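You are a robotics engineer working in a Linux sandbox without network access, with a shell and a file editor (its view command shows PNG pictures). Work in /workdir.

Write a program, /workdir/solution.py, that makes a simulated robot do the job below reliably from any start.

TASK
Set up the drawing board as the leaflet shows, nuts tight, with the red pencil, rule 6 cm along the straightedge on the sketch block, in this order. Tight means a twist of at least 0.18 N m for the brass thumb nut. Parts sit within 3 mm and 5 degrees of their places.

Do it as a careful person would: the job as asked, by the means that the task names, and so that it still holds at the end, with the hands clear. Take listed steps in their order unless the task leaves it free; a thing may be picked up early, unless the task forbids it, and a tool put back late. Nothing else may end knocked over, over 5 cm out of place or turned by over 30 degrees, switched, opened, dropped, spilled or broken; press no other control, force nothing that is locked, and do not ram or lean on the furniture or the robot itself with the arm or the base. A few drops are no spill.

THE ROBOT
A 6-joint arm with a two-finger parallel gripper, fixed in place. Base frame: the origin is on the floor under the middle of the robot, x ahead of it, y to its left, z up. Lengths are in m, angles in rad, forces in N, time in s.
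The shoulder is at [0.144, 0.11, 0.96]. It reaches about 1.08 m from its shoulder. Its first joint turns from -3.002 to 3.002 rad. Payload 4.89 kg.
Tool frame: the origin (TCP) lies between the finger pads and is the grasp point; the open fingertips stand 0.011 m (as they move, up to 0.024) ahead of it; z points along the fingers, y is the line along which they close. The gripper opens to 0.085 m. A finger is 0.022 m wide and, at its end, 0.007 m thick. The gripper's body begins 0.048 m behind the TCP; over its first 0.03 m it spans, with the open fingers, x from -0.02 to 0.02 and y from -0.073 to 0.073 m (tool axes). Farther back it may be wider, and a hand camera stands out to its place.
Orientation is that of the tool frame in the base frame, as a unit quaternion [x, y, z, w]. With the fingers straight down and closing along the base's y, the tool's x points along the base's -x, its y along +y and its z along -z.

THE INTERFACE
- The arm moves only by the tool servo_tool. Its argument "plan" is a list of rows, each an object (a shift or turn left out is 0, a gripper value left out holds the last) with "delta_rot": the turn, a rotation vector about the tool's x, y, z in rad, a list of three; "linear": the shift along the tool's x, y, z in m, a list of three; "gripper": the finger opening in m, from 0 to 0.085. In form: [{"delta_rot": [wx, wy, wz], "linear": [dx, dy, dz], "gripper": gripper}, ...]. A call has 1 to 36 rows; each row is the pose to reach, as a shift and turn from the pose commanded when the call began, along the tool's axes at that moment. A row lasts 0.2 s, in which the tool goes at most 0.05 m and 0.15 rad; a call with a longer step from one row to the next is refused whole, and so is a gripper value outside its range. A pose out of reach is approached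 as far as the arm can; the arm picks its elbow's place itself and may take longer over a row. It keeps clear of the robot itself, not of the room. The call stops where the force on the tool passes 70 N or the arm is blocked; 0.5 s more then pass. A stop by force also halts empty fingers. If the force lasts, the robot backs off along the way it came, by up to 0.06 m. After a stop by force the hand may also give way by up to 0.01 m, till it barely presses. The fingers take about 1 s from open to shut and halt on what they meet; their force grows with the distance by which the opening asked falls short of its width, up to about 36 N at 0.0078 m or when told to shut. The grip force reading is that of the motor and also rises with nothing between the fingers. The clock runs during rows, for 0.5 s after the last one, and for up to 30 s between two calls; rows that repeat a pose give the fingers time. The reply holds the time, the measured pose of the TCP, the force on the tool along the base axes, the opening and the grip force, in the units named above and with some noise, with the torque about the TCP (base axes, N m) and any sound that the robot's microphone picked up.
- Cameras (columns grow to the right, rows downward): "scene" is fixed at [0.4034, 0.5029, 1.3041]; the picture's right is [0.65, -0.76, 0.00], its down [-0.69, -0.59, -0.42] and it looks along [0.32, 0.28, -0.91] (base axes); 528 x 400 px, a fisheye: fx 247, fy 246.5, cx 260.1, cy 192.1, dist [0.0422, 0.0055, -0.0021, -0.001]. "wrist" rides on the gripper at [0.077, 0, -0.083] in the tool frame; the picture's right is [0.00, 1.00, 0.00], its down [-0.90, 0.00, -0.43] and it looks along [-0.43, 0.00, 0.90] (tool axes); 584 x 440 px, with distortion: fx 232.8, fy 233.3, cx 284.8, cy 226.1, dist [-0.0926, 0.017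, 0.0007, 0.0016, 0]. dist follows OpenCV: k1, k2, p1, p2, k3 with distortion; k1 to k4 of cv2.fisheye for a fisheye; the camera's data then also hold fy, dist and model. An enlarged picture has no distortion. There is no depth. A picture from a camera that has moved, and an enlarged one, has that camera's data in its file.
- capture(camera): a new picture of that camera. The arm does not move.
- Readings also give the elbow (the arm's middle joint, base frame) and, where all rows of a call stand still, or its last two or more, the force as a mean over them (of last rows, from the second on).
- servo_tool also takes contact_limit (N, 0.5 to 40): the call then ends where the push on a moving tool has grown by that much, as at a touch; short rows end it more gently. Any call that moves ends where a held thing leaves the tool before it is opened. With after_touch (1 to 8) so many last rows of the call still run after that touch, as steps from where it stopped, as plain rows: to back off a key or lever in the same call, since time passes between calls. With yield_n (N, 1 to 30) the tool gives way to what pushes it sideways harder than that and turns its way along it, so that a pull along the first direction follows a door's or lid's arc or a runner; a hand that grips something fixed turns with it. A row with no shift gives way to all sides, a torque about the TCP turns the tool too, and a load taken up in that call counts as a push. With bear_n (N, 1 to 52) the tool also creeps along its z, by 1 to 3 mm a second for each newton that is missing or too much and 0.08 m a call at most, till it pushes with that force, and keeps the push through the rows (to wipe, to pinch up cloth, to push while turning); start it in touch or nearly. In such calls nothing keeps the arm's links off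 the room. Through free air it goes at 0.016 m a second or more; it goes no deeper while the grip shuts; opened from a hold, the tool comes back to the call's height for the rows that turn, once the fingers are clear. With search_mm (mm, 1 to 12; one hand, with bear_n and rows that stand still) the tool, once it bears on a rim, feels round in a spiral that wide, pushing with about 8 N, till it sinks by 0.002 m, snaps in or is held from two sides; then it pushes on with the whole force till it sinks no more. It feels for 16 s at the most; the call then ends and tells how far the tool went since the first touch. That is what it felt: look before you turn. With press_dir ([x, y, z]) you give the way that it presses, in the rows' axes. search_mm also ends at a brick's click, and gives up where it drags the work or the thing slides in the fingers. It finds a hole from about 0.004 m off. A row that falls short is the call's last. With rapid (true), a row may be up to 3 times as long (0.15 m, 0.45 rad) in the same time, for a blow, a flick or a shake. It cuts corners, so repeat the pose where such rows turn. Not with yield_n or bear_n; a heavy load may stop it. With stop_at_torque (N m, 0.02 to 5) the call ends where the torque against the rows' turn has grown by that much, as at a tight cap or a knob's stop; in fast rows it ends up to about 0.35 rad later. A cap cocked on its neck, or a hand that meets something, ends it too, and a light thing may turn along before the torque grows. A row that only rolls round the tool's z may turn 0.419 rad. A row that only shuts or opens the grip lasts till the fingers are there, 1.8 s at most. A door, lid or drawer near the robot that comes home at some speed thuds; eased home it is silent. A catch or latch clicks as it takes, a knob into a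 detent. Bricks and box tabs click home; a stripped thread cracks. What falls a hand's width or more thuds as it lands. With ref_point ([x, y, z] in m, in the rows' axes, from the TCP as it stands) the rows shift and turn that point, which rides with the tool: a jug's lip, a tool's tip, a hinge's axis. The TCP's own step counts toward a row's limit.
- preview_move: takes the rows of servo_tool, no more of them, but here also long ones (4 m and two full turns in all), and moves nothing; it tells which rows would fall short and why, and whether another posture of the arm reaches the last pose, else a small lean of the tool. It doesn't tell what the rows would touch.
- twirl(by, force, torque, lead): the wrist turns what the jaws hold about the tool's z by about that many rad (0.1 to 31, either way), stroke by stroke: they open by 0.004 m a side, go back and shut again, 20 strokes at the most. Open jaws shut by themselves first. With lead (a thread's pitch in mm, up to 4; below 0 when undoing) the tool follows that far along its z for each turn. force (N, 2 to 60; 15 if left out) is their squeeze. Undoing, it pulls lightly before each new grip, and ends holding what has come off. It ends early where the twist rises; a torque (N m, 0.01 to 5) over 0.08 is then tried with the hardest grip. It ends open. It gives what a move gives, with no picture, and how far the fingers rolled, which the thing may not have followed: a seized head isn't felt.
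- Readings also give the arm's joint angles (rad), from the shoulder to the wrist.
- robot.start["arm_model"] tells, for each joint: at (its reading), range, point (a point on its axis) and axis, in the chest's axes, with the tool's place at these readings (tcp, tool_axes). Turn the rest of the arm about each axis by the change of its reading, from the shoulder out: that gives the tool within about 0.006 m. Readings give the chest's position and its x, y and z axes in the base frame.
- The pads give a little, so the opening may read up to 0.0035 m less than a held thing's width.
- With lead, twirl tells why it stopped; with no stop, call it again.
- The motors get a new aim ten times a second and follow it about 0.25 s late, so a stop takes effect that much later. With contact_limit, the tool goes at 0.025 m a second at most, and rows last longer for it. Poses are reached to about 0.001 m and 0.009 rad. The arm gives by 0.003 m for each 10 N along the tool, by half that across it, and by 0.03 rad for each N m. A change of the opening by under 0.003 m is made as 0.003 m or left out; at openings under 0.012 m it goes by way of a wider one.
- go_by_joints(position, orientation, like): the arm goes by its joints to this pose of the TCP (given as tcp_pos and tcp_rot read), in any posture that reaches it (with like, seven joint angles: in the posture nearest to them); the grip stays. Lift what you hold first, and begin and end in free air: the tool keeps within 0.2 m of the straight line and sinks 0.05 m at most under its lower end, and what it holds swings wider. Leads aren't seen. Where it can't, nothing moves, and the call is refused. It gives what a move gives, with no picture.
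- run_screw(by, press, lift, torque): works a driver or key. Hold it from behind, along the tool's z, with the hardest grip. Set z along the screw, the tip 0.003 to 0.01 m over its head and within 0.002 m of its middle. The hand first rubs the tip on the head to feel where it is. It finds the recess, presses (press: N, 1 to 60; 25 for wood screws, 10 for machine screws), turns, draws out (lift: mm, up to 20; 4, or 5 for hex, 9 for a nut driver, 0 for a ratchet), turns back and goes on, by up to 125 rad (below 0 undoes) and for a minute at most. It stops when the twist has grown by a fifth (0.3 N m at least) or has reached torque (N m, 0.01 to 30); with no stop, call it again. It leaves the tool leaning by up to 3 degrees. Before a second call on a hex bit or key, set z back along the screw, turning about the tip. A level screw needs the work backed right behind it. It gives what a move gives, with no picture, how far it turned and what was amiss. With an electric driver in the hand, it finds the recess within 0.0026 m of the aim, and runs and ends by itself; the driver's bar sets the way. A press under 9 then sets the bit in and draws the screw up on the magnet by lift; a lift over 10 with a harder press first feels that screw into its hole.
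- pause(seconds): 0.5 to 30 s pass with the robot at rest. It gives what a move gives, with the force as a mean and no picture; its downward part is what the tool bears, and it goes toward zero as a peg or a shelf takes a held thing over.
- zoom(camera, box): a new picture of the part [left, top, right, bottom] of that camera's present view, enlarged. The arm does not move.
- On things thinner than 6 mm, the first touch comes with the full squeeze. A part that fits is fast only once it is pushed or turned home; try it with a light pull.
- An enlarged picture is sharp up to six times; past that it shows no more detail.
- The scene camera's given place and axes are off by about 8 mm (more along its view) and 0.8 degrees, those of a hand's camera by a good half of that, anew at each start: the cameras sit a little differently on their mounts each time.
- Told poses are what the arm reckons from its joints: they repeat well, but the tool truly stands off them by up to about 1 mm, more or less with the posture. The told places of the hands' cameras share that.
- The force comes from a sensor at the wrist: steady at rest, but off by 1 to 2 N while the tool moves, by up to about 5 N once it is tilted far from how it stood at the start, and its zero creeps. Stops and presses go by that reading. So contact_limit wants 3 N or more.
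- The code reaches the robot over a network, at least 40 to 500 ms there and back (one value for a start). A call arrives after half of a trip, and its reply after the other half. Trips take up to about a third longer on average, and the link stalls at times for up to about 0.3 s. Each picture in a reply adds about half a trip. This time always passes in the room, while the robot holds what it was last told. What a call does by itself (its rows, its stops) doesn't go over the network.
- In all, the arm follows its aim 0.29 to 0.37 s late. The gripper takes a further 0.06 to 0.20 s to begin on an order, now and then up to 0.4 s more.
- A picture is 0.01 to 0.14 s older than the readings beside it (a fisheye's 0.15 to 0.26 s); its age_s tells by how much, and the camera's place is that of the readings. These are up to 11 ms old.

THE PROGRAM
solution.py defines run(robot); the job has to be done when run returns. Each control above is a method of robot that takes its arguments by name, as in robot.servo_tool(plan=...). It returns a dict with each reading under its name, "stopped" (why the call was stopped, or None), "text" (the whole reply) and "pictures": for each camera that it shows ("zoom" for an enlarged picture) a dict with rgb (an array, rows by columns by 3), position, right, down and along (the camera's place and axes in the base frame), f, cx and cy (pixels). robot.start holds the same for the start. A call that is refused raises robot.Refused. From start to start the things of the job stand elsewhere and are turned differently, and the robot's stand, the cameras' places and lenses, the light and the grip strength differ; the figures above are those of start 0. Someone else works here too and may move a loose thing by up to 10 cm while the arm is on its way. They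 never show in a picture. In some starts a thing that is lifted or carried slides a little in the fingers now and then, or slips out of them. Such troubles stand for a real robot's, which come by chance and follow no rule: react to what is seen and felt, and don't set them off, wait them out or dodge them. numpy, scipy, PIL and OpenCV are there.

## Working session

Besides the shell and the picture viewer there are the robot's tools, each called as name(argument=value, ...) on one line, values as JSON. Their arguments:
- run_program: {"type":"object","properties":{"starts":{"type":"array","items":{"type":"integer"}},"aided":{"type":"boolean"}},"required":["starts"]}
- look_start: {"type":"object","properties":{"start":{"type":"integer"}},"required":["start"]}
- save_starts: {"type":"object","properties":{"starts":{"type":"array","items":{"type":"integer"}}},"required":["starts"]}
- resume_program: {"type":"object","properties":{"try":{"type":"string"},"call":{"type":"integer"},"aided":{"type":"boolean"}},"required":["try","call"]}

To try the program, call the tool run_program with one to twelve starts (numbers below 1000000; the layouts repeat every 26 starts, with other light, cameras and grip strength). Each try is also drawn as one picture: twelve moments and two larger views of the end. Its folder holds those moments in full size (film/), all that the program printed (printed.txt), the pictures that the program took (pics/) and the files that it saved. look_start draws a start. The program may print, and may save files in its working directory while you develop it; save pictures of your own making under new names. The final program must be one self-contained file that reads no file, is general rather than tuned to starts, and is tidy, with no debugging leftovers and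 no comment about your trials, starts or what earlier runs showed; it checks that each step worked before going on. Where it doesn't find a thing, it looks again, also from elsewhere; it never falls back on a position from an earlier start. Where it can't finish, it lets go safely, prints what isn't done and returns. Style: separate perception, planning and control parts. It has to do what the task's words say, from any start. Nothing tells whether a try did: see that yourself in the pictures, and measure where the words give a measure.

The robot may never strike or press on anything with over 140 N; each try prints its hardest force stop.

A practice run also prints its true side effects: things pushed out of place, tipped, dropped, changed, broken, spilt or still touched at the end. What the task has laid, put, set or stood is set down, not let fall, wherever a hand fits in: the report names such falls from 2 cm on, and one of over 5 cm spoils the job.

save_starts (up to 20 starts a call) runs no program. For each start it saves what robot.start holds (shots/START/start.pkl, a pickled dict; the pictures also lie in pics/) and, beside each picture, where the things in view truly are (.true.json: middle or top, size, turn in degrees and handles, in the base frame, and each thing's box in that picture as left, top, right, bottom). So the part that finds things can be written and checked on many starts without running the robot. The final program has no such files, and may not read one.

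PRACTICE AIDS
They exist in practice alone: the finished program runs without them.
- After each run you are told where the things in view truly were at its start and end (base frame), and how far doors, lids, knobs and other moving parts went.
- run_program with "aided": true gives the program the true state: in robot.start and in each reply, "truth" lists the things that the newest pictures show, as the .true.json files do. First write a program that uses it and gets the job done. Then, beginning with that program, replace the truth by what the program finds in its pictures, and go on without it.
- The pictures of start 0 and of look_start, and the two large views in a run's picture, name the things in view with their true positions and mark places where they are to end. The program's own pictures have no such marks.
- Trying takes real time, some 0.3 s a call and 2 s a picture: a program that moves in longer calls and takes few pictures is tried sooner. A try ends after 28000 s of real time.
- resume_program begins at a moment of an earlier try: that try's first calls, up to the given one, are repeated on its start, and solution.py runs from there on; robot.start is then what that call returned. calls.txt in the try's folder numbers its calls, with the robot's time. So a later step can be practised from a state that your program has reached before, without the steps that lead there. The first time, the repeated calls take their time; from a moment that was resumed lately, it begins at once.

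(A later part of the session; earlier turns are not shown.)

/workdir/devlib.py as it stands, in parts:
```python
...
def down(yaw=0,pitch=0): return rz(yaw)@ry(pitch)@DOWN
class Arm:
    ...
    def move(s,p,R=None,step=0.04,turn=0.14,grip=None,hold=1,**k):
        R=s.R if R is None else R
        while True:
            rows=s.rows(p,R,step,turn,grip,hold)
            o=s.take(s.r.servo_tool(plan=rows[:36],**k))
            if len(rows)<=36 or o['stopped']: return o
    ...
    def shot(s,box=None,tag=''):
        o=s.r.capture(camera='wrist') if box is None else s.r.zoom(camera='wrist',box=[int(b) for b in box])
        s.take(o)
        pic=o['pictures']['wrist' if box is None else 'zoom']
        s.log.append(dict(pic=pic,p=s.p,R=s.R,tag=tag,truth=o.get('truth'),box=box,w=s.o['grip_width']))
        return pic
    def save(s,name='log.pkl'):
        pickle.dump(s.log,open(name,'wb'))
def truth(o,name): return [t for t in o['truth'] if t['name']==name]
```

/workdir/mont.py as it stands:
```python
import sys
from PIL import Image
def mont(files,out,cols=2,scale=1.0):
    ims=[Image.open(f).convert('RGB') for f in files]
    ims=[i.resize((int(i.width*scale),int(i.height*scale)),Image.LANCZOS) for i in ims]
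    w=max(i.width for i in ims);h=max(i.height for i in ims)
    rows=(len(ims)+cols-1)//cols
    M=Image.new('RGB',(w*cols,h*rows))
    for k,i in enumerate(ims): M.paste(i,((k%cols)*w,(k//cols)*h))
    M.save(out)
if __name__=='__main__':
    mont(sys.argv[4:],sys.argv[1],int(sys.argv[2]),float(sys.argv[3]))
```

```bash
cd /workdir; head -c 2500 runs/003_start0/printed.txt; ls runs runs/003_start0 runs/003_start0/pics; cat runs/003_start0/calls.txt | cut -c1-200; python3 mont.py tmp/a.png 3 1 runs/003_start0/pics/00[1-6]*.png;  python3 mont.py tmp/b.png 3 1 runs/003_start0/pics/00[7-9]*.png runs/003_start0/pics/01*.png
```

```text
time: 3.9
tcp_pos: [0.615, 0.3904, 1.0002]
tcp_rot: [-0.001, 1.0, -0.001, -0.001]
wrist_force: [-0.6, 0.2, 0.0]
ft_torque: [-0.04, -0.08, -0.01]
grip_width: 0.0852
grasp_force: 0.1
joint angles: [0.414, 0.456, 0.0, 1.374, 1.826, 1.573, 0.414]
elbow: [0.2279, 0.0819, 1.3421]
joints allow a turn about the tool's z of: [2.618, -3.316]
chest position: [-0.0001, 0.0001, 0.9601]
chest axes: [[1.0, 0.0001, 0.0], [-0.0001, 1.0, 0.0], [0.0, 0.0, 1.0]] dict_keys(['stopped', 'text', 'time', 'tcp_pos', 'tcp_rot', 'wrist_force', 'ft_torque', 'grip_width', 'grasp_force', 'joint angles', 'elbow', "joints allow a turn about the tool's z of", 'chest position', 'chest axes', 'truth', 'pictures']) dict_keys([]) 2.7410643100738525
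taken dict_keys(['stopped', 'text', 'taken', 'truth', 'pictures']) 4.042717218399048
2.79 times; it has an f, cx and cy of its own dict_keys(['stopped', 'text', '2.79 times; it has an f, cx and cy of its own', 'truth', 'pictures']) 4.822187662124634
[0.6489 0.39   0.992 ] time: 5.7
tcp_pos: [0.6494, 0.3896, 0.9922]
tcp_rot: [0.002, 0.976, 0.003, -0.218]
wrist_force: [-1.9, -0.7, -0.5]
ft_torque: [0.1, -0.22, -0.08]
grip_width: 0.0852
grasp_force: 0.0
joint angles: [0.34, 0.78, 0.0, 0.819, 1.183, 1.422, 0.314]
elbow: [0.3391, 0.1069, 1.2618]
joints allow a turn about the tool's z of: [2.618, -3.316]
chest position: [-0.0001, 0.0001, 0.9601]
chest axes: [[1.0, -0.0001, 0.0001], [0.0001, 1.0, 0.0], [-0.0001, 0.0, 1.0]]
[0.6489 0.39   0.872 ] time: 7.5
tcp_pos: [0.6479, 0.3895, 0.8716]
tcp_rot: [-0.002, 0.975, -0.001, -0.222]
wrist_force: [-1.7, -0.9, -0.4]
ft_torque: [0.11, -0.19, -0.1]
grip_width: 0.0852
grasp_force: 0.0
joint angles: [0.344, 0.841, 0.0, 1.021, 1.438, 1.428, 0.309]
elbow: [0.3559, 0.1131, 1.2431]
joints allow a turn about the tool's z of: [2.618, -3.316]
chest position: [-0.0001, 0.0001, 0.9601]
chest axes: [[1.0, 0.0, 0.0], [0.0, 1.0, 0.0], [0.0, 0.0, 1.0]]
[0.6789 0.17   0.892 ] time: 9.7
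tcp_pos: [0.6789, 0.1702, 0.8926]
tcp_rot: [-0.002, 0.975, 0.0, -0.221]
wrist_force: [-2.5, -0.5, -0.6]
ft_torque: [0.05, -0.26, -0.09]
grip_width: 0.0852
grasp_force: 0.2
joint angles: [0.051, 0.693, 0.0, 1.223, 1.471, 1.55, 0.042]
elbow: [0.3308, 0.021, 1.2868]
joints allow a turn about the tool's z of: [2.967, -2.967]
chest position: [-0.0001, 0.0001, 0.9601]
chest axes: [[1.0, -0.0001, 0.0], [0.0001, 1.0, 0.0], [0.0, 0.0, 1.0]]
[0.6789 0.65   0.892 ] time: 12.6
tcp_pos: [0.6797, 0.533, 0.8906]
tcp_rot: [0.002, 0.976, 0.001, -0.218]
wrist_force:runs:
001_start0
003_start0

runs/003_start0:
calls.txt
film
film.png
log.pkl
pics
printed.txt
solution.py

runs/003_start0/pics:
000_scene.json
000_scene.png
000_wrist.json
000_wrist.png
002_wrist.json
002_wrist.png
003_zoom.json
003_zoom.png
006_wrist.json
006_wrist.png
007_zoom.json
007_zoom.png
009_wrist.json
009_wrist.png
010_zoom.json
010_zoom.png
012_wrist.json
012_wrist.png
013_zoom.json
013_zoom.png
016_wrist.json
016_wrist.png
017_zoom.json
017_zoom.png
019_wrist.json
019_wrist.png
020_zoom.json
020_zoom.png
1 3.9 s servo_tool
2 3.9 s capture
3 4.0 s zoom
4 5.7 s servo_tool
5 5.7 s capture
6 5.8 s zoom
7 7.5 s servo_tool
8 7.5 s capture
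9 7.6 s zoom
10 9.7 s servo_tool
11 9.8 s capture
12 9.8 s zoom
13 12.6 s servo_tool
14 12.7 s capture
15 12.8 s zoom
16 14.7 s servo_tool
17 14.7 s capture
18 14.8 s zoom
```

View /workdir/tmp/a.png

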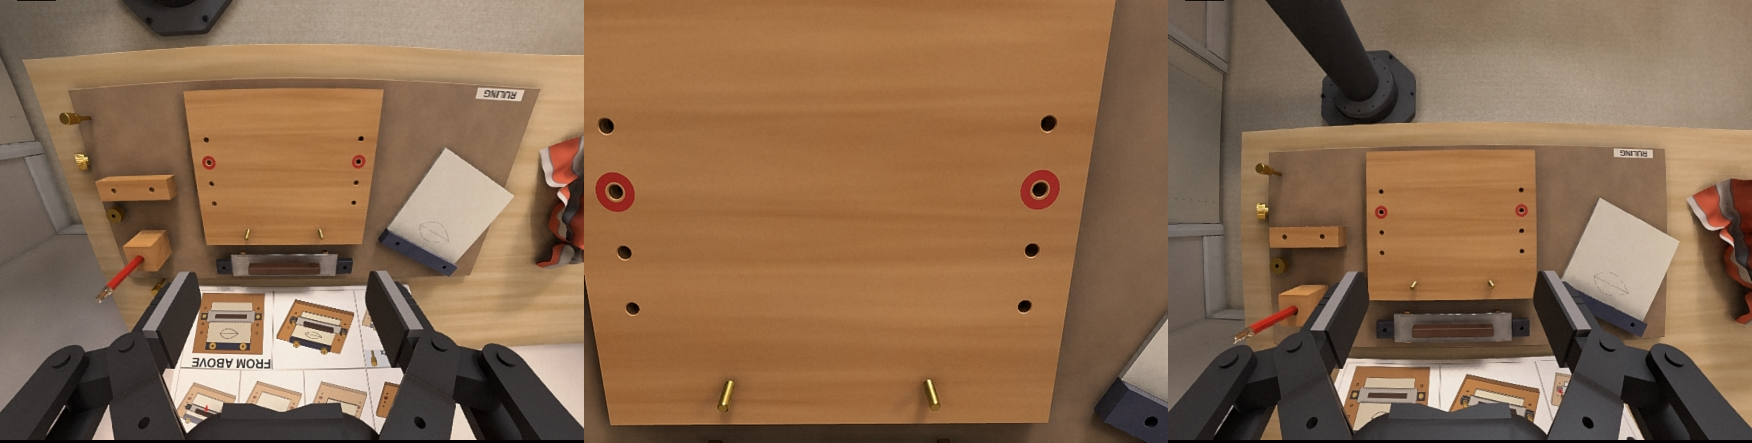

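View /workdir/tmp/b.png

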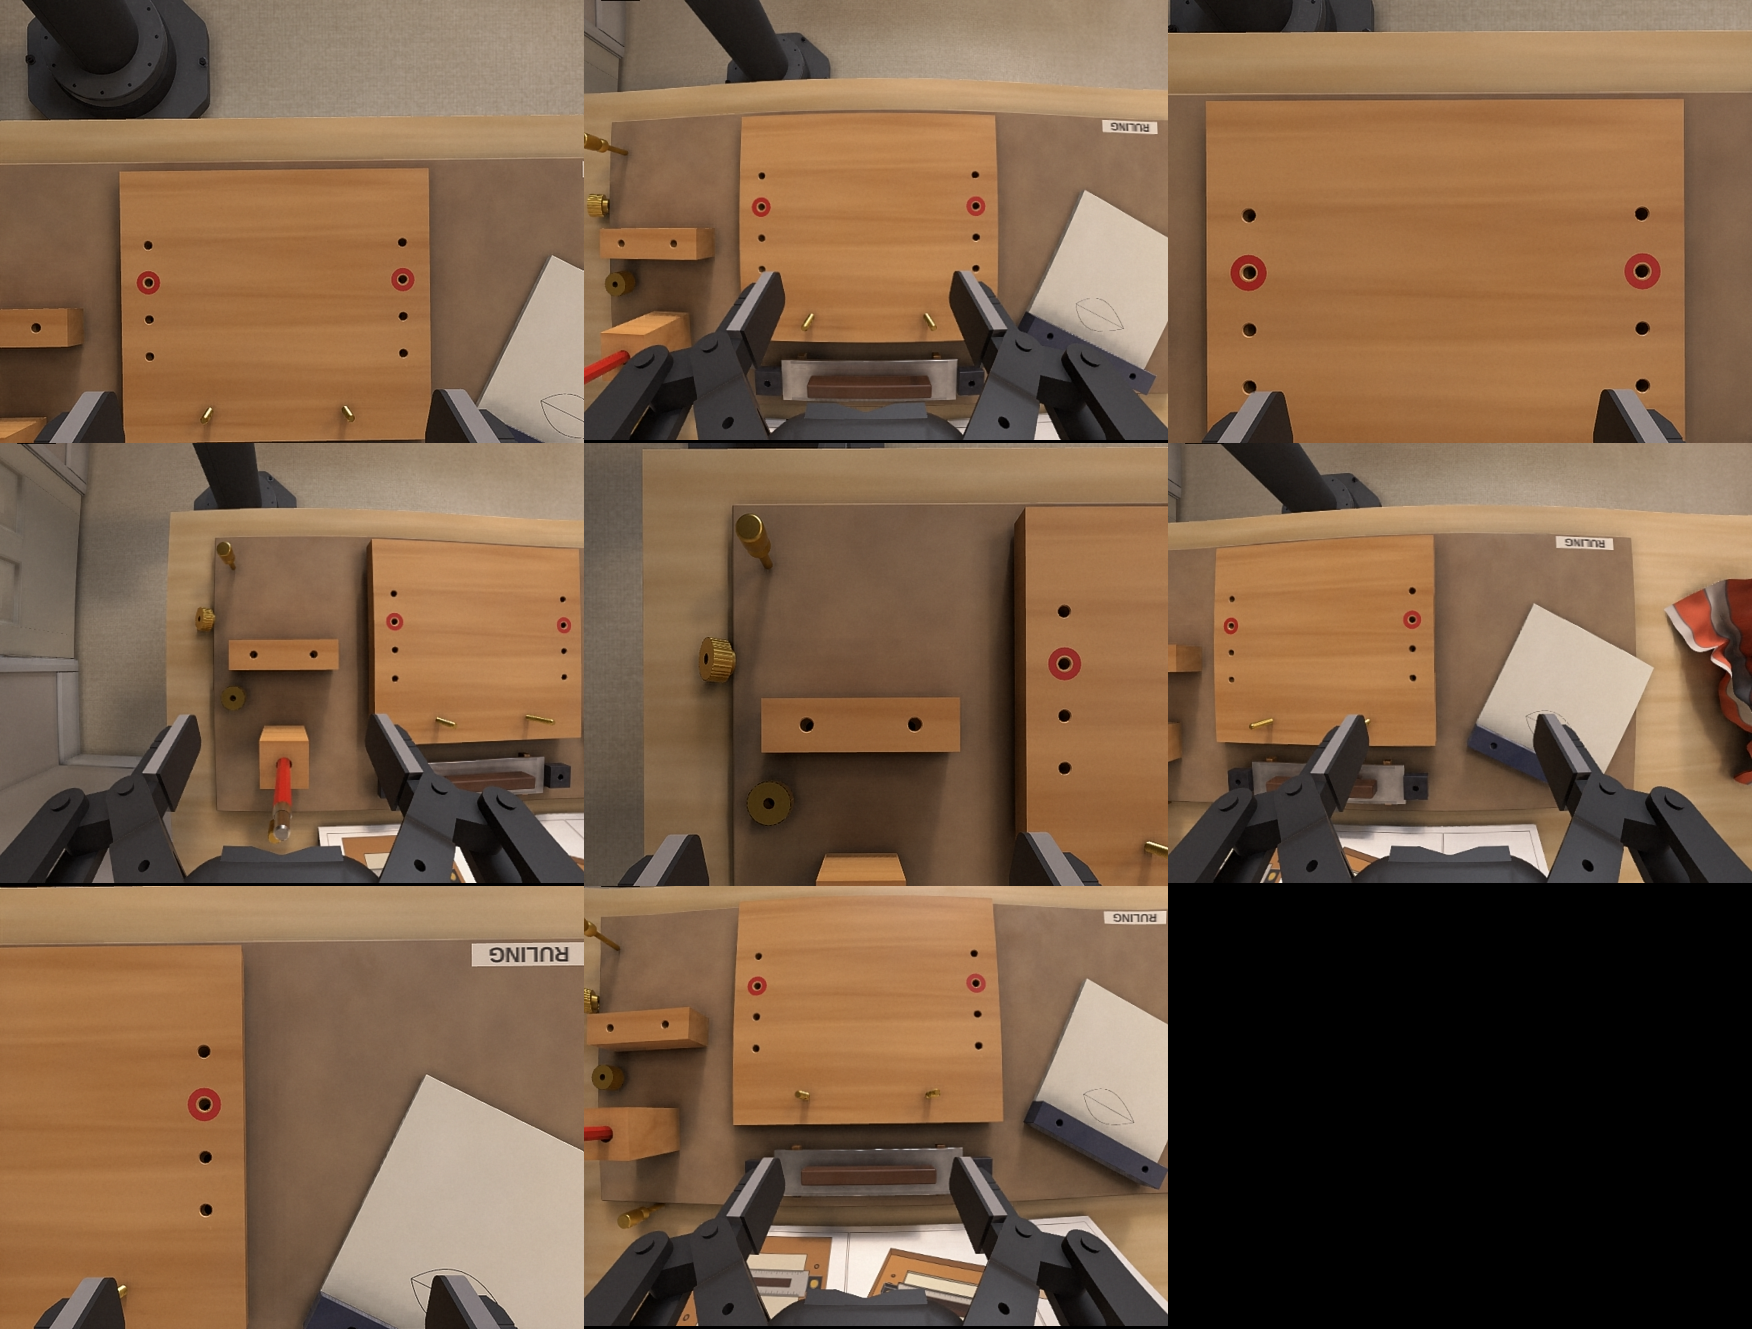

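```bash
cd /workdir; cat >> devlib.py <<'E'
CAMP=np.array([0.077,0,-0.083])
def proj_full(pic,X):
    Rc=np.array([pic['right'],pic['down'],pic['along']]); q=(np.atleast_2d(X)-pic['position'])@Rc.T
    x,y=q[:,0]/q[:,2],q[:,1]/q[:,2]; k1,k2,p1,p2,k3=pic['dist']; r2=x*x+y*y
    s=1+k1*r2+k2*r2*r2+k3*r2**3
    return np.c_[pic['f']*(x*s+2*p1*x*y+p2*(r2+2*x*x))+pic['cx'],pic['fy']*(y*s+p1*(r2+2*y*y)+2*p2*x*y)+pic['cy']]
def zoom_at(a,pic,X,half,tag=''):
    u,v=proj_full(pic,X)[0]
    h=half*0.753
    l=min(max(u-half,0),584-2*half); t=min(max(v-h,0),440-2*h)
    return a.shot([l,t,l+2*half,t+2*h],tag)
E
cat > exp.py <<'E'
def run(robot):
    a=Arm(robot)
    se=np.array(truth(robot.start,'steel straightedge')[0]['centre'])
    B=se-[0.157,0,0]; B[2]=0.76
    a.move([B[0],B[1],1.0],down(0))
    C=B+[-0.02,0,0]
    for yaw,pitch,dx,dy,z in [(0,0,0,0,0.98),(0,0,0.03,0,0.85),(0,0.4,0.06,0,0.86),(0,-0.35,0.04,0,0.86),(1.5,0,0,0.04,0.9),(2.5,0,-0.03,0.02,0.88),(-1.5,0,0,-0.03,0.9),(-2.5,0,-0.03,-0.02,0.88)]:
        if yaw==-1.5: a.move([C[0],C[1],0.92],down(0))
        o=a.move(np.array([C[0]+dx,C[1]+dy,z]),down(yaw,pitch),hold=2); print(o['tcp_pos'],o['tcp_rot'],o['stopped'])
        pic=a.shot(tag='cal')
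        for s in (-1,1):
            zoom_at(a,pic,C+[0.01,s*0.103,0],55,'ring')
        zoom_at(a,pic,B+[0.09,0.05,0.01],49,'stud')
    a.move([B[0],B[1],0.95],down(0))
    def look(X,yaw,pitch,d,tags):
        R=down(yaw,pitch); ax=R@np.array([-0.30,0,0.954])
        p=np.array(X)-ax*d-R@CAMP
        a.move(a.p*[1,1,0]+[0,0,0.94]); a.move([p[0],p[1],max(p[2],0.94)],R); o=a.move(p,R,hold=2); print(p,o['tcp_pos'],o['stopped'])
        pic=a.shot(tag='obj')
        for P,h,t in tags: zoom_at(a,pic,P,h,t)
    S=[(se+[0,0.1,0],49,'se'),(se+[0,-0.1,0],49,'se'),(se,110,'se')]
    look(se,0,0,0.17,S); look(se,0,-0.6,0.19,S); look(se+[0,0.05,0],1.5,0,0.17,S)
    sp=np.array([0.751,0.625,0.75]); u=np.array([np.cos(-2.042),np.sin(-2.042),0])
    S=[(sp+u*0.055,49,'sp'),(sp-u*0.055,49,'sp'),(sp,130,'sp')]
    look(sp,0,-0.3,0.17,S); look(sp,0.7,-0.7,0.19,S)
    n=[0.589,0.083,0.742]; pg=[0.529,0.113,0.761]
    S=[(n,49,'nut'),(pg,49,'peg'),([0.675,0.116,0.746],49,'nut')]
    look([0.57,0.09,0.75],0,0,0.18,S); look([0.57,0.09,0.75],0,-0.7,0.2,S)
    look([0.728,0.17,0.86],0,-0.7,0.2,[([0.728,0.17,0.87],49,'pen'),([0.728,0.17,0.82],100,'pen')])
    a.save()
E
cat devlib.py exp.py > solution.py
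```

```text
(no output)
```

run_program(starts=[0], aided=true)

```text
start 0: the program ran to its end; ended at 82 s after 98 calls; force stops 0; side effects: none; picture: runs/004_start0/film.png
truly, at the start (base frame, m): sketch block middle [0.687, 0.658, 0.747], turned -117.0 degrees; steel straightedge middle [0.772, 0.39, 0.757], turned -90.0 degrees; brass peg middle [0.814, 0.16, 0.752], turned 96.0 degrees; brass peg middle [0.529, 0.113, 0.761], turned 155.0 degrees; brass thumb nut middle [0.589, 0.083, 0.742], turned -173.0 degrees; brass thumb nut middle [0.675, 0.116, 0.746], turned -171.0 degrees; red pencil middle [0.728, 0.17, 0.815], turned -90.0 degrees
truly, at the end (base frame, m): sketch block middle [0.687, 0.658, 0.747], turned -117.0 degrees; steel straightedge middle [0.772, 0.39, 0.757], turned -90.0 degrees; brass peg middle [0.814, 0.16, 0.752], turned 96.0 degrees; brass peg middle [0.529, 0.113, 0.761], turned 155.0 degrees; brass thumb nut middle [0.589, 0.083, 0.742], turned -173.0 degrees; brass thumb nut middle [0.675, 0.116, 0.746], turned -171.0 degrees; red pencil middle [0.728, 0.17, 0.815], turned -90.0 degrees; beech drawing board middle [0.615, 0.39, 0.762], turned -90.0 degrees; ruling kit board middle [0.65, 0.42, 0.762], turned -90.0 degrees; drawing board leaflet middle [0.928, 0.42, 0.863], turned -90.0 degrees
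[0.5954, 0.39, 0.9804] [-0.001, 1.0, 0.0, 0.0] None
[0.6251, 0.3894, 0.8497] [0.003, 1.0, 0.002, 0.001] None
[0.6544, 0.3906, 0.8597] [0.0, 0.98, -0.002, -0.198] None
[0.6357, 0.3902, 0.86] [-0.001, 0.985, 0.0, 0.171] None
[0.5945, 0.4299, 0.9] [-0.682, 0.731, -0.001, 0.001] None
[0.5647, 0.4097, 0.8801] [0.949, -0.315, -0.001, -0.002] None
[0.5945, 0.3592, 0.9] [0.681, 0.732, -0.002, 0.0] None
[0.5645, 0.3706, 0.8803] [0.949, 0.316, 0.001, 0.0] None
[0.798  0.39   0.8362] [0.7978, 0.3906, 0.837] None
[0.733  0.39   0.8494] [0.7334, 0.3904, 0.8488] None
[0.7738 0.4659 0.8362] [0.7732, 0.4659, 0.8361] None
[0.7524 0.625  0.8333] [0.753, 0.6242, 0.8332] None
[0.7143 0.5941 0.838 ] [0.7142, 0.5949, 0.8373] None
[0.593  0.09   0.8387] [0.5928, 0.09, 0.8387] None
[0.5136 0.09   0.8434] [0.5136, 0.09, 0.844] None
[0.6716 0.17   0.9534] [0.6715, 0.1701, 0.9531] None
```

```bash
cd /workdir; cat > showlog.py <<'E'
import pickle,sys,numpy as np,cv2
def sheet(ims,out,cols=3,scale=1.0,labels=None):
    ims=[cv2.resize(i,None,fx=scale,fy=scale,interpolation=cv2.INTER_AREA if scale<1 else cv2.INTER_CUBIC) if scale!=1 else i.copy() for i in ims]
    w=max(i.shape[1] for i in ims);h=max(i.shape[0] for i in ims)
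    rows=(len(ims)+cols-1)//cols
    M=np.zeros((h*rows,w*cols,3),np.uint8)
    for k,i in enumerate(ims):
        if i.ndim==2: i=np.dstack([i]*3)
        i=np.ascontiguousarray(i)
        if labels is not None: cv2.putText(i,str(labels[k]),(3,15),0,0.5,(0,255,255),1)
        M[(k//cols)*h:(k//cols)*h+i.shape[0],(k%cols)*w:(k%cols)*w+i.shape[1]]=i
    cv2.imwrite(out,M[:,:,::-1])
if __name__=='__main__':
    L=pickle.load(open(sys.argv[1],'rb')); tags=sys.argv[5:]
    idx=[i for i,l in enumerate(L) if l['tag'] in tags or str(i) in tags]
    sheet([L[i]['pic']['rgb'] for i in idx],sys.argv[2],int(sys.argv[3]),float(sys.argv[4]),idx)
E
python3 showlog.py runs/004_start0/log.pkl tmp/a.png 6 0.5 ring stud; python3 showlog.py runs/004_start0/log.pkl tmp/b.png 3 0.9 se;  python3 showlog.py runs/004_start0/log.pkl tmp/c.png 3 0.9 sp pen; python3 showlog.py runs/004_start0/log.pkl tmp/d.png 3 0.9 nut peg
```

```text
(no output)
```

View /workdir/tmp/a.png

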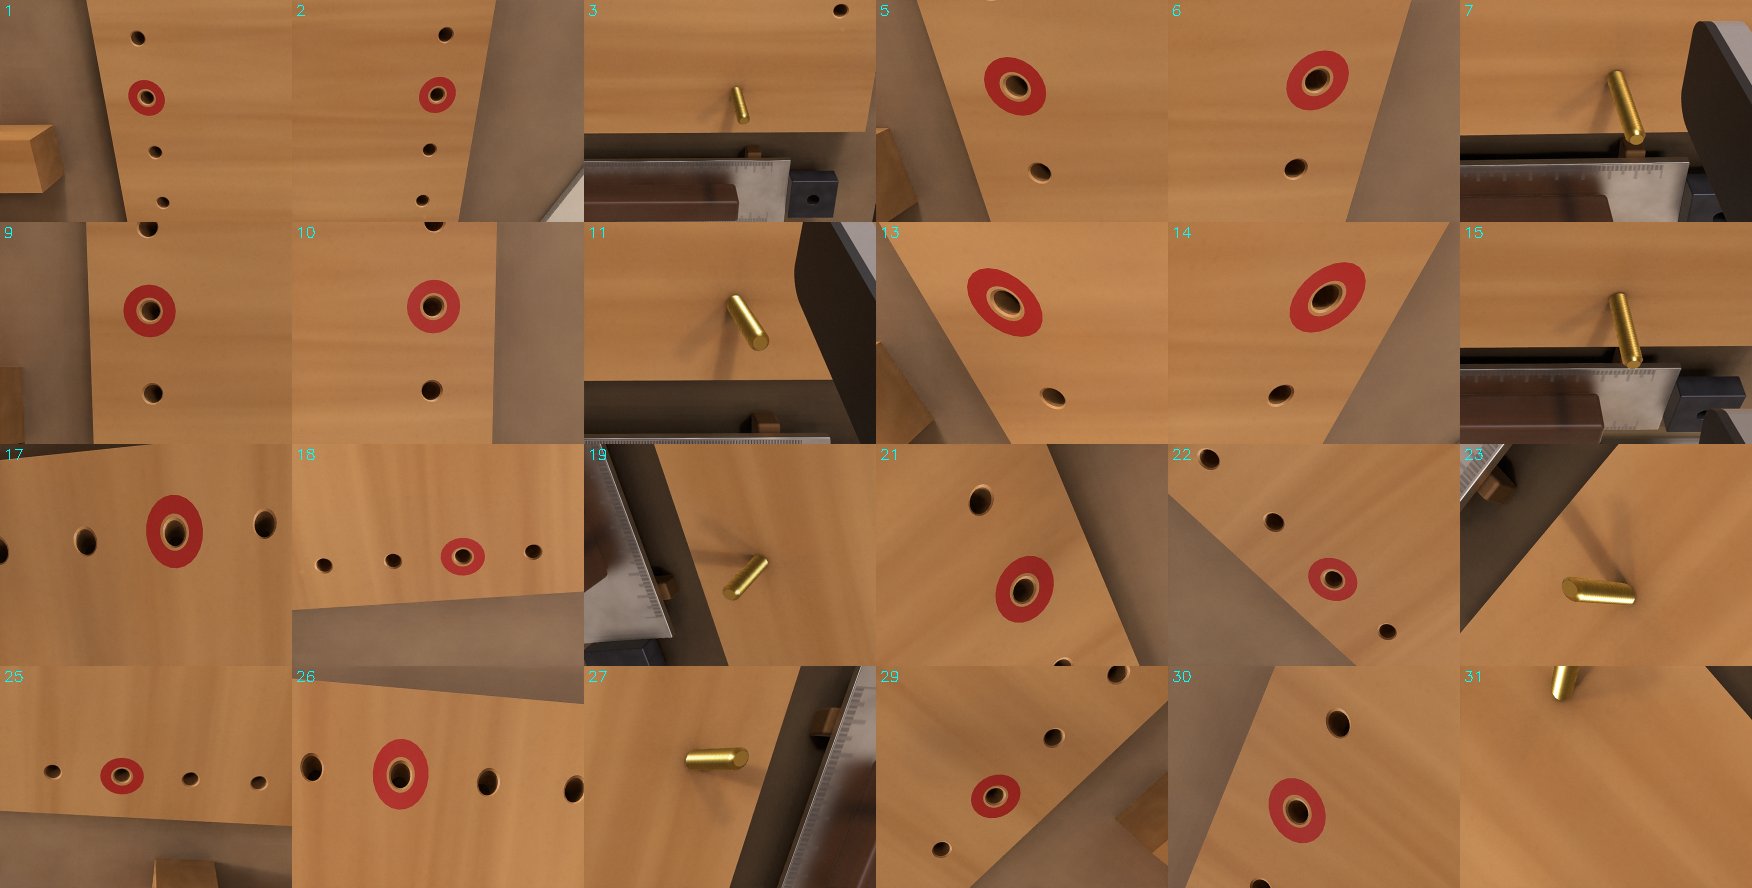

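View /workdir/tmp/b.png

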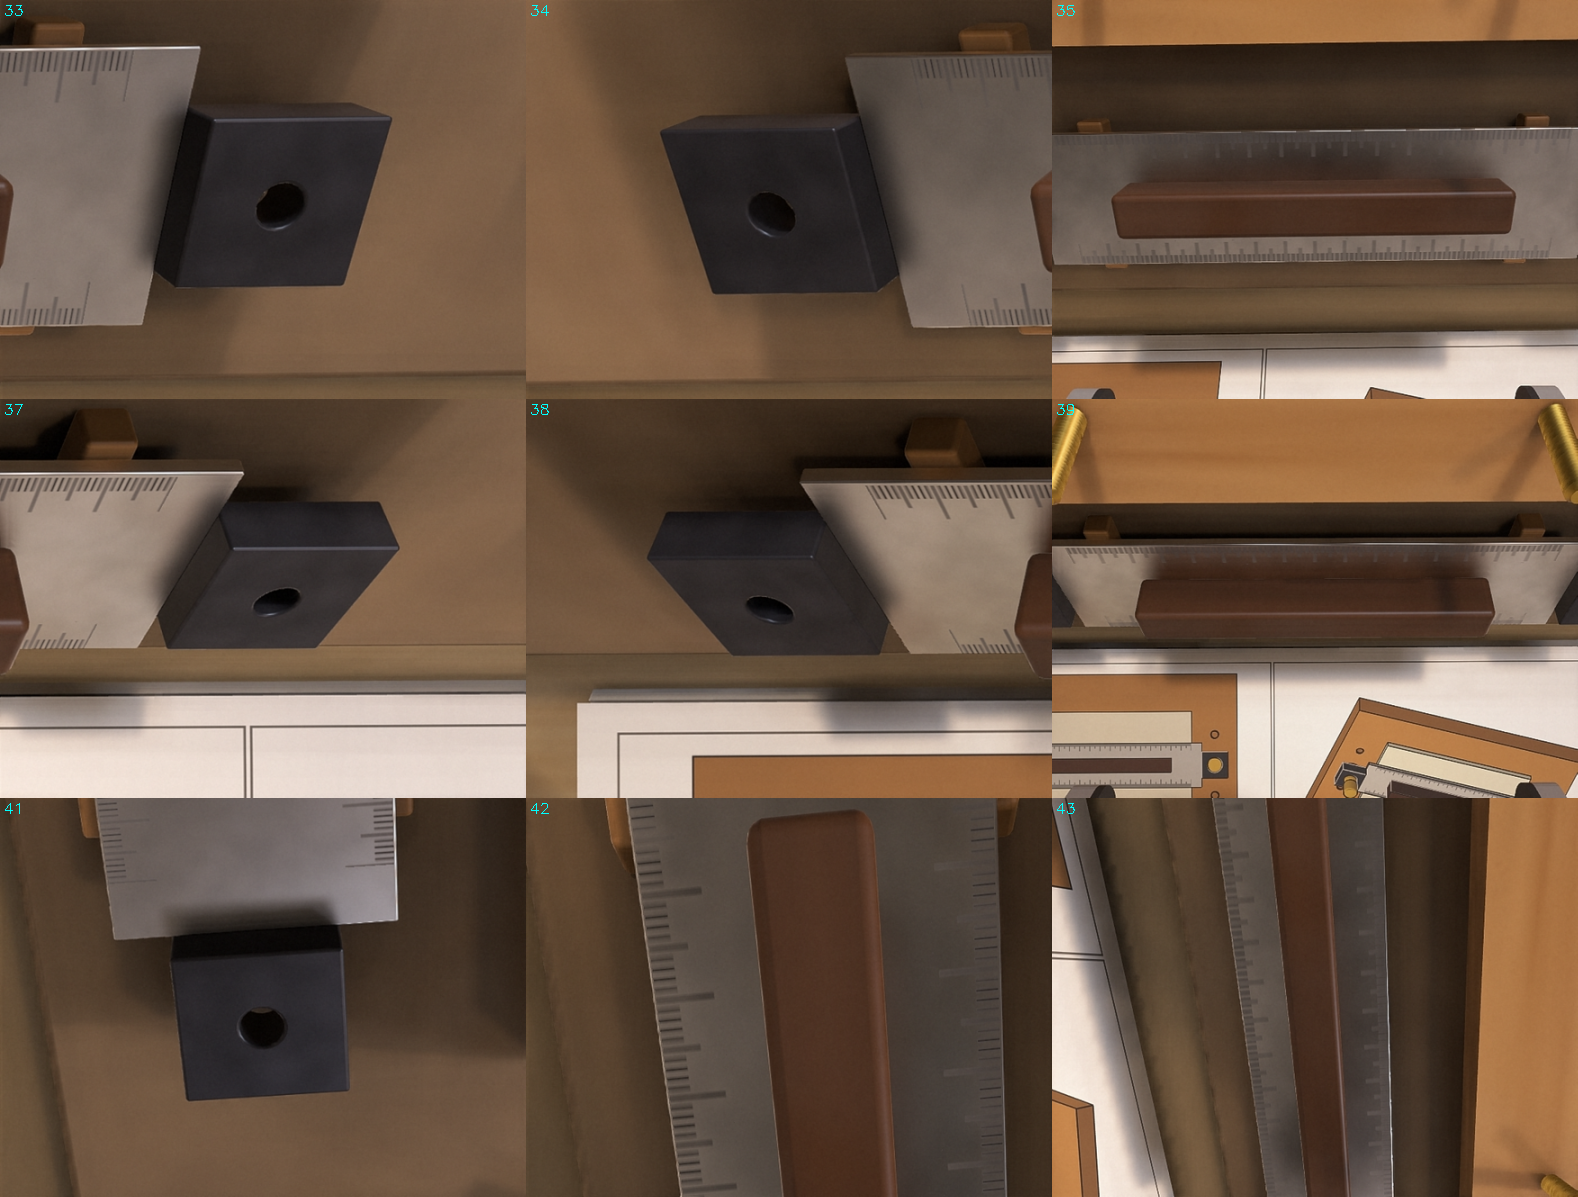

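View /workdir/tmp/c.png

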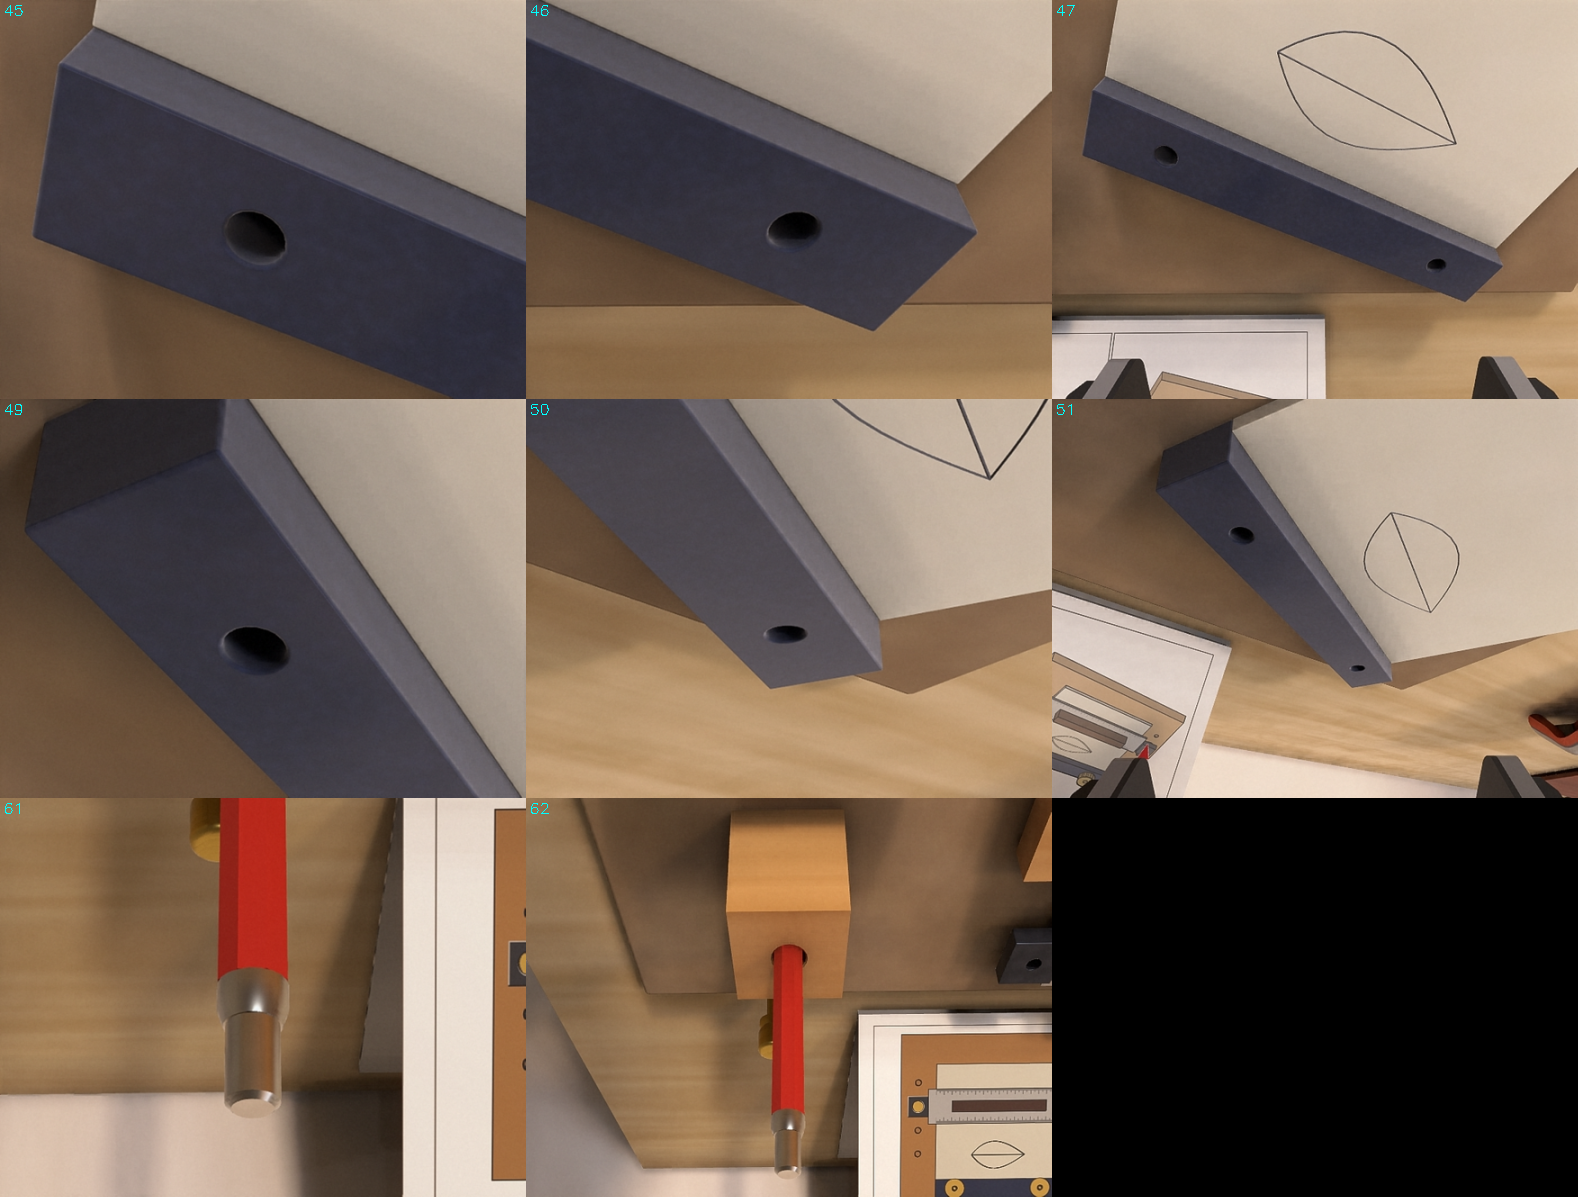

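View /workdir/tmp/d.png

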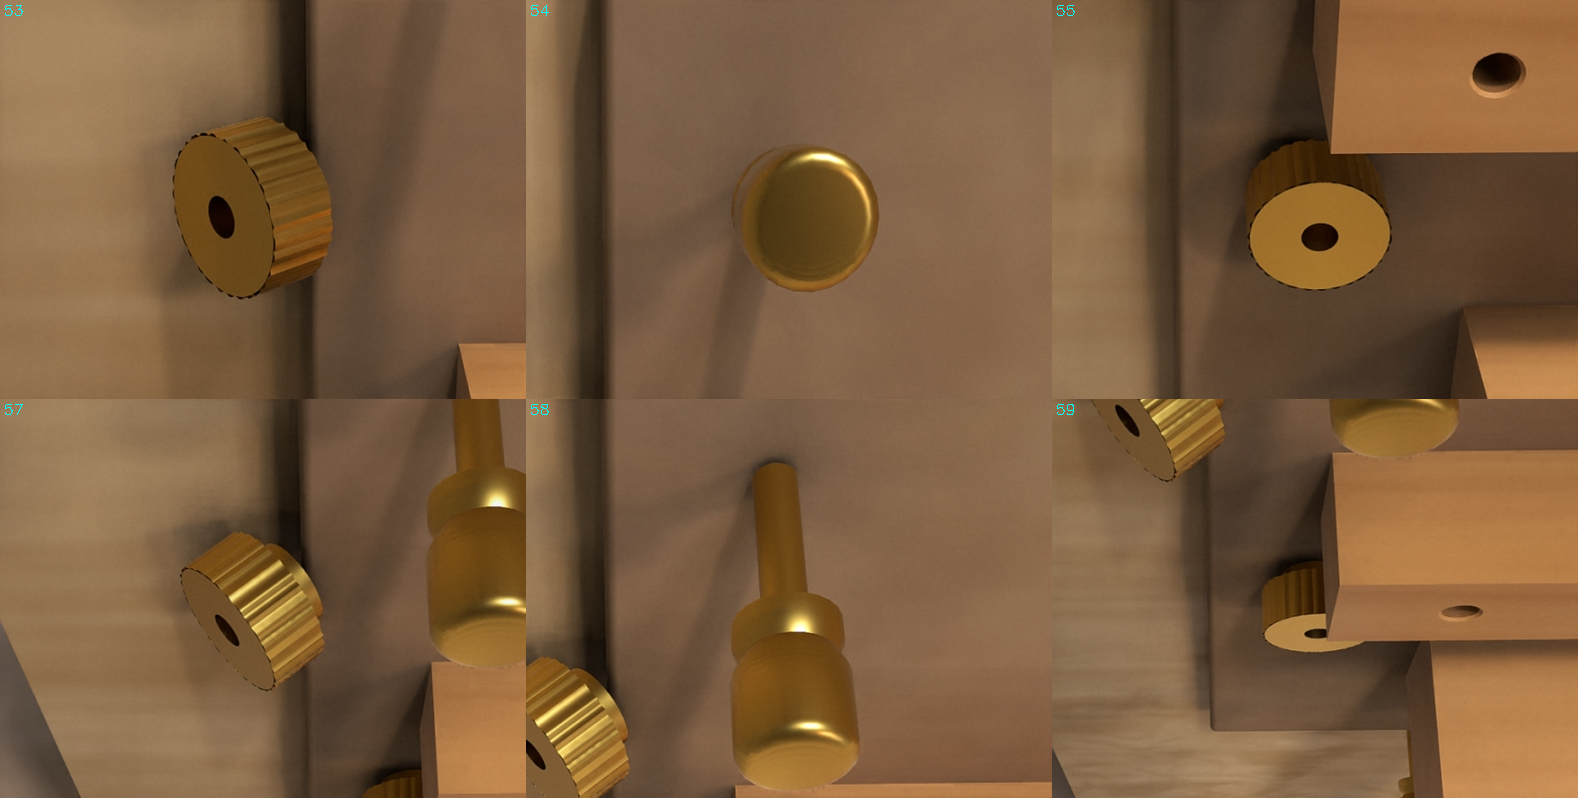

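```bash
cd /workdir; cat > ana1.py <<'E'
from devlib import *
from scipy.optimize import least_squares
L=pickle.load(open('runs/004_start0/log.pkl','rb'))
def axes(pic):
    R=np.array([pic['right'],pic['down'],pic['along']]).T
    u,s,vt=np.linalg.svd(R); return u@vt
for l in L[::4]:
    pic=l['pic']; print(l['R'].T@(pic['position']-l['p']), Rot.from_matrix(l['R'].T@axes(pic)).as_rotvec())
def ring(pic):
    im=pic['rgb'].astype(np.float32)
    red=(im[...,0]-1.0*im[...,1]*1.5)/(im.sum(2)+20)
    g=im[...,1]/(im[...,0]+1)
    m=((g<0.42)&(im[...,0]>70)).astype(np.uint8)
    cs,_=cv2.findContours(m,cv2.RETR_EXTERNAL,cv2.CHAIN_APPROX_NONE)
    c=max(cs,key=cv2.contourArea)[:,0].astype(float)
    return c
obs=[]
for i,l in enumerate(L):
    if l['tag']=='ring':
        c=ring(l['pic']); obs.append((i,(i%4==2)*1,c[::4]))
def pose(pic,x):
    R=axes(pic); return np.array(pic['position'])+R@x[:3], R@Rot.from_rotvec(x[3:6]).as_matrix()
def onplane(pic,x,uv,z):
    C,R=pose(pic,x); uv=np.atleast_2d(uv)
    d=np.c_[(uv[:,0]-pic['cx'])/pic['f'],(uv[:,1]-pic['cy'])/pic['f'],np.ones(len(uv))]@R.T
    return C+d*((z-C[2])/d[:,2])[:,None]
def circ(P):
    A=np.c_[2*P[:,:2],np.ones(len(P))]; s=np.linalg.lstsq(A,(P[:,:2]**2).sum(1),rcond=None)[0]
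    return s[:2],np.sqrt(s[2]+s[:2]@s[:2])
def res(x):
    r=[]
    for i,k,c in obs:
        cc,rad=circ(onplane(L[i]['pic'],x,c,x[10]))
        r+=list(cc-x[6+2*k:8+2*k])
    return np.array(r)*1000
x0=np.r_[np.zeros(6),0.6,0.29,0.6,0.49,0.76]
print(res(x0).reshape(-1,4))
s=least_squares(res,x0,x_scale=0.001); x=s.x
print(x.round(5)); print(res(x).reshape(-1,4))
print([round(circ(onplane(L[i]['pic'],x,c,x[10]))[1],5) for i,k,c in obs])
print(np.sqrt(np.diag(np.linalg.inv(s.jac.T@s.jac)))*0.2*1000)
np.save('tmp/cal4.npy',x)
E
python3 ana1.py
```

```text
[ 0.077   0.0004 -0.0833] [-0.3489 -0.3484  1.5439]
[ 0.0769  0.0005 -0.0837] [-0.349  -0.3489  1.5442]
[ 0.0772 -0.0003 -0.0837] [-0.3505 -0.3457  1.5423]
[ 0.077  -0.     -0.0837] [-0.3505 -0.3487  1.5435]
[ 0.0769 -0.0002 -0.0831] [-0.3504 -0.3497  1.5434]
[ 0.0768 -0.0003 -0.0837] [-0.3479 -0.3503  1.5431]
[ 0.0775 -0.     -0.0835] [-0.3483 -0.3489  1.5433]
[ 0.0773 -0.0002 -0.0836] [-0.3475 -0.3493  1.5415]
[ 0.0769  0.0003 -0.0838] [-0.3497 -0.3479  1.5431]
[ 0.0768  0.0001 -0.0836] [-0.3497 -0.3497  1.5439]
[ 0.0764  0.0003 -0.0837] [-0.3486 -0.3497  1.5428]
[ 0.0768  0.0003 -0.0835] [-0.3498 -0.3486  1.5434]
[ 0.0763  0.0003 -0.0833] [-0.3487 -0.3508  1.5422]
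[ 0.0768  0.0004 -0.0836] [-0.3497 -0.349   1.5437]
[ 0.0767  0.0001 -0.0834] [-0.3483 -0.3476  1.5442]
[ 0.0766  0.0001 -0.0833] [-0.3497 -0.3496  1.5432]
[[-4.8216 -4.7877 -6.2116  2.3485]
 [-4.4163 -5.1062 -5.9146  3.2089]
 [-4.0749 -4.6703 -5.5057  2.9804]
 [-5.2271 -5.7051 -6.487   2.5021]
 [-2.9371 -3.2191 -4.1811  4.3811]
 [-3.6871 -1.6068 -5.0546  6.4034]
 [-6.6239 -3.1763 -7.8666  4.465 ]
 [-5.7385 -1.6501 -7.156   5.877 ]]
[ 0.0013 -0.0012  0.0024 -0.0017  0.      0.0089  0.5944  0.2878  0.5948  0.4937  0.7592]
[[-0.1243  0.0077 -0.0787 -0.021 ]
 [ 0.0143  0.0389 -0.0239  0.1948]
 [ 0.0303 -0.0192  0.0092 -0.0374]
 [-0.0404 -0.0035  0.0849 -0.052 ]
 [ 0.0054  0.0476  0.012   0.031 ]
 [ 0.1248  0.0308  0.0593  0.1293]
 [-0.0896 -0.0338 -0.1014  0.0156]
 [ 0.0794 -0.0684  0.0385 -0.2604]]
[np.float64(0.00925), np.float64(0.00926), np.float64(0.00932), np.float64(0.00935), np.float64(0.0093), np.float64(0.00929), np.float64(0.00931), np.float64(0.00935), np.float64(0.00931), np.float64(0.00925), np.float64(0.00932), np.float64(0.00927), np.float64(0.00928), np.float64(0.00933), np.float64(0.0093), np.float64(0.0093)]
[0.3194 0.271  0.4416 0.9561 1.1723 2.1021 0.2254 0.2945 0.2212 0.2893 0.3397]
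```

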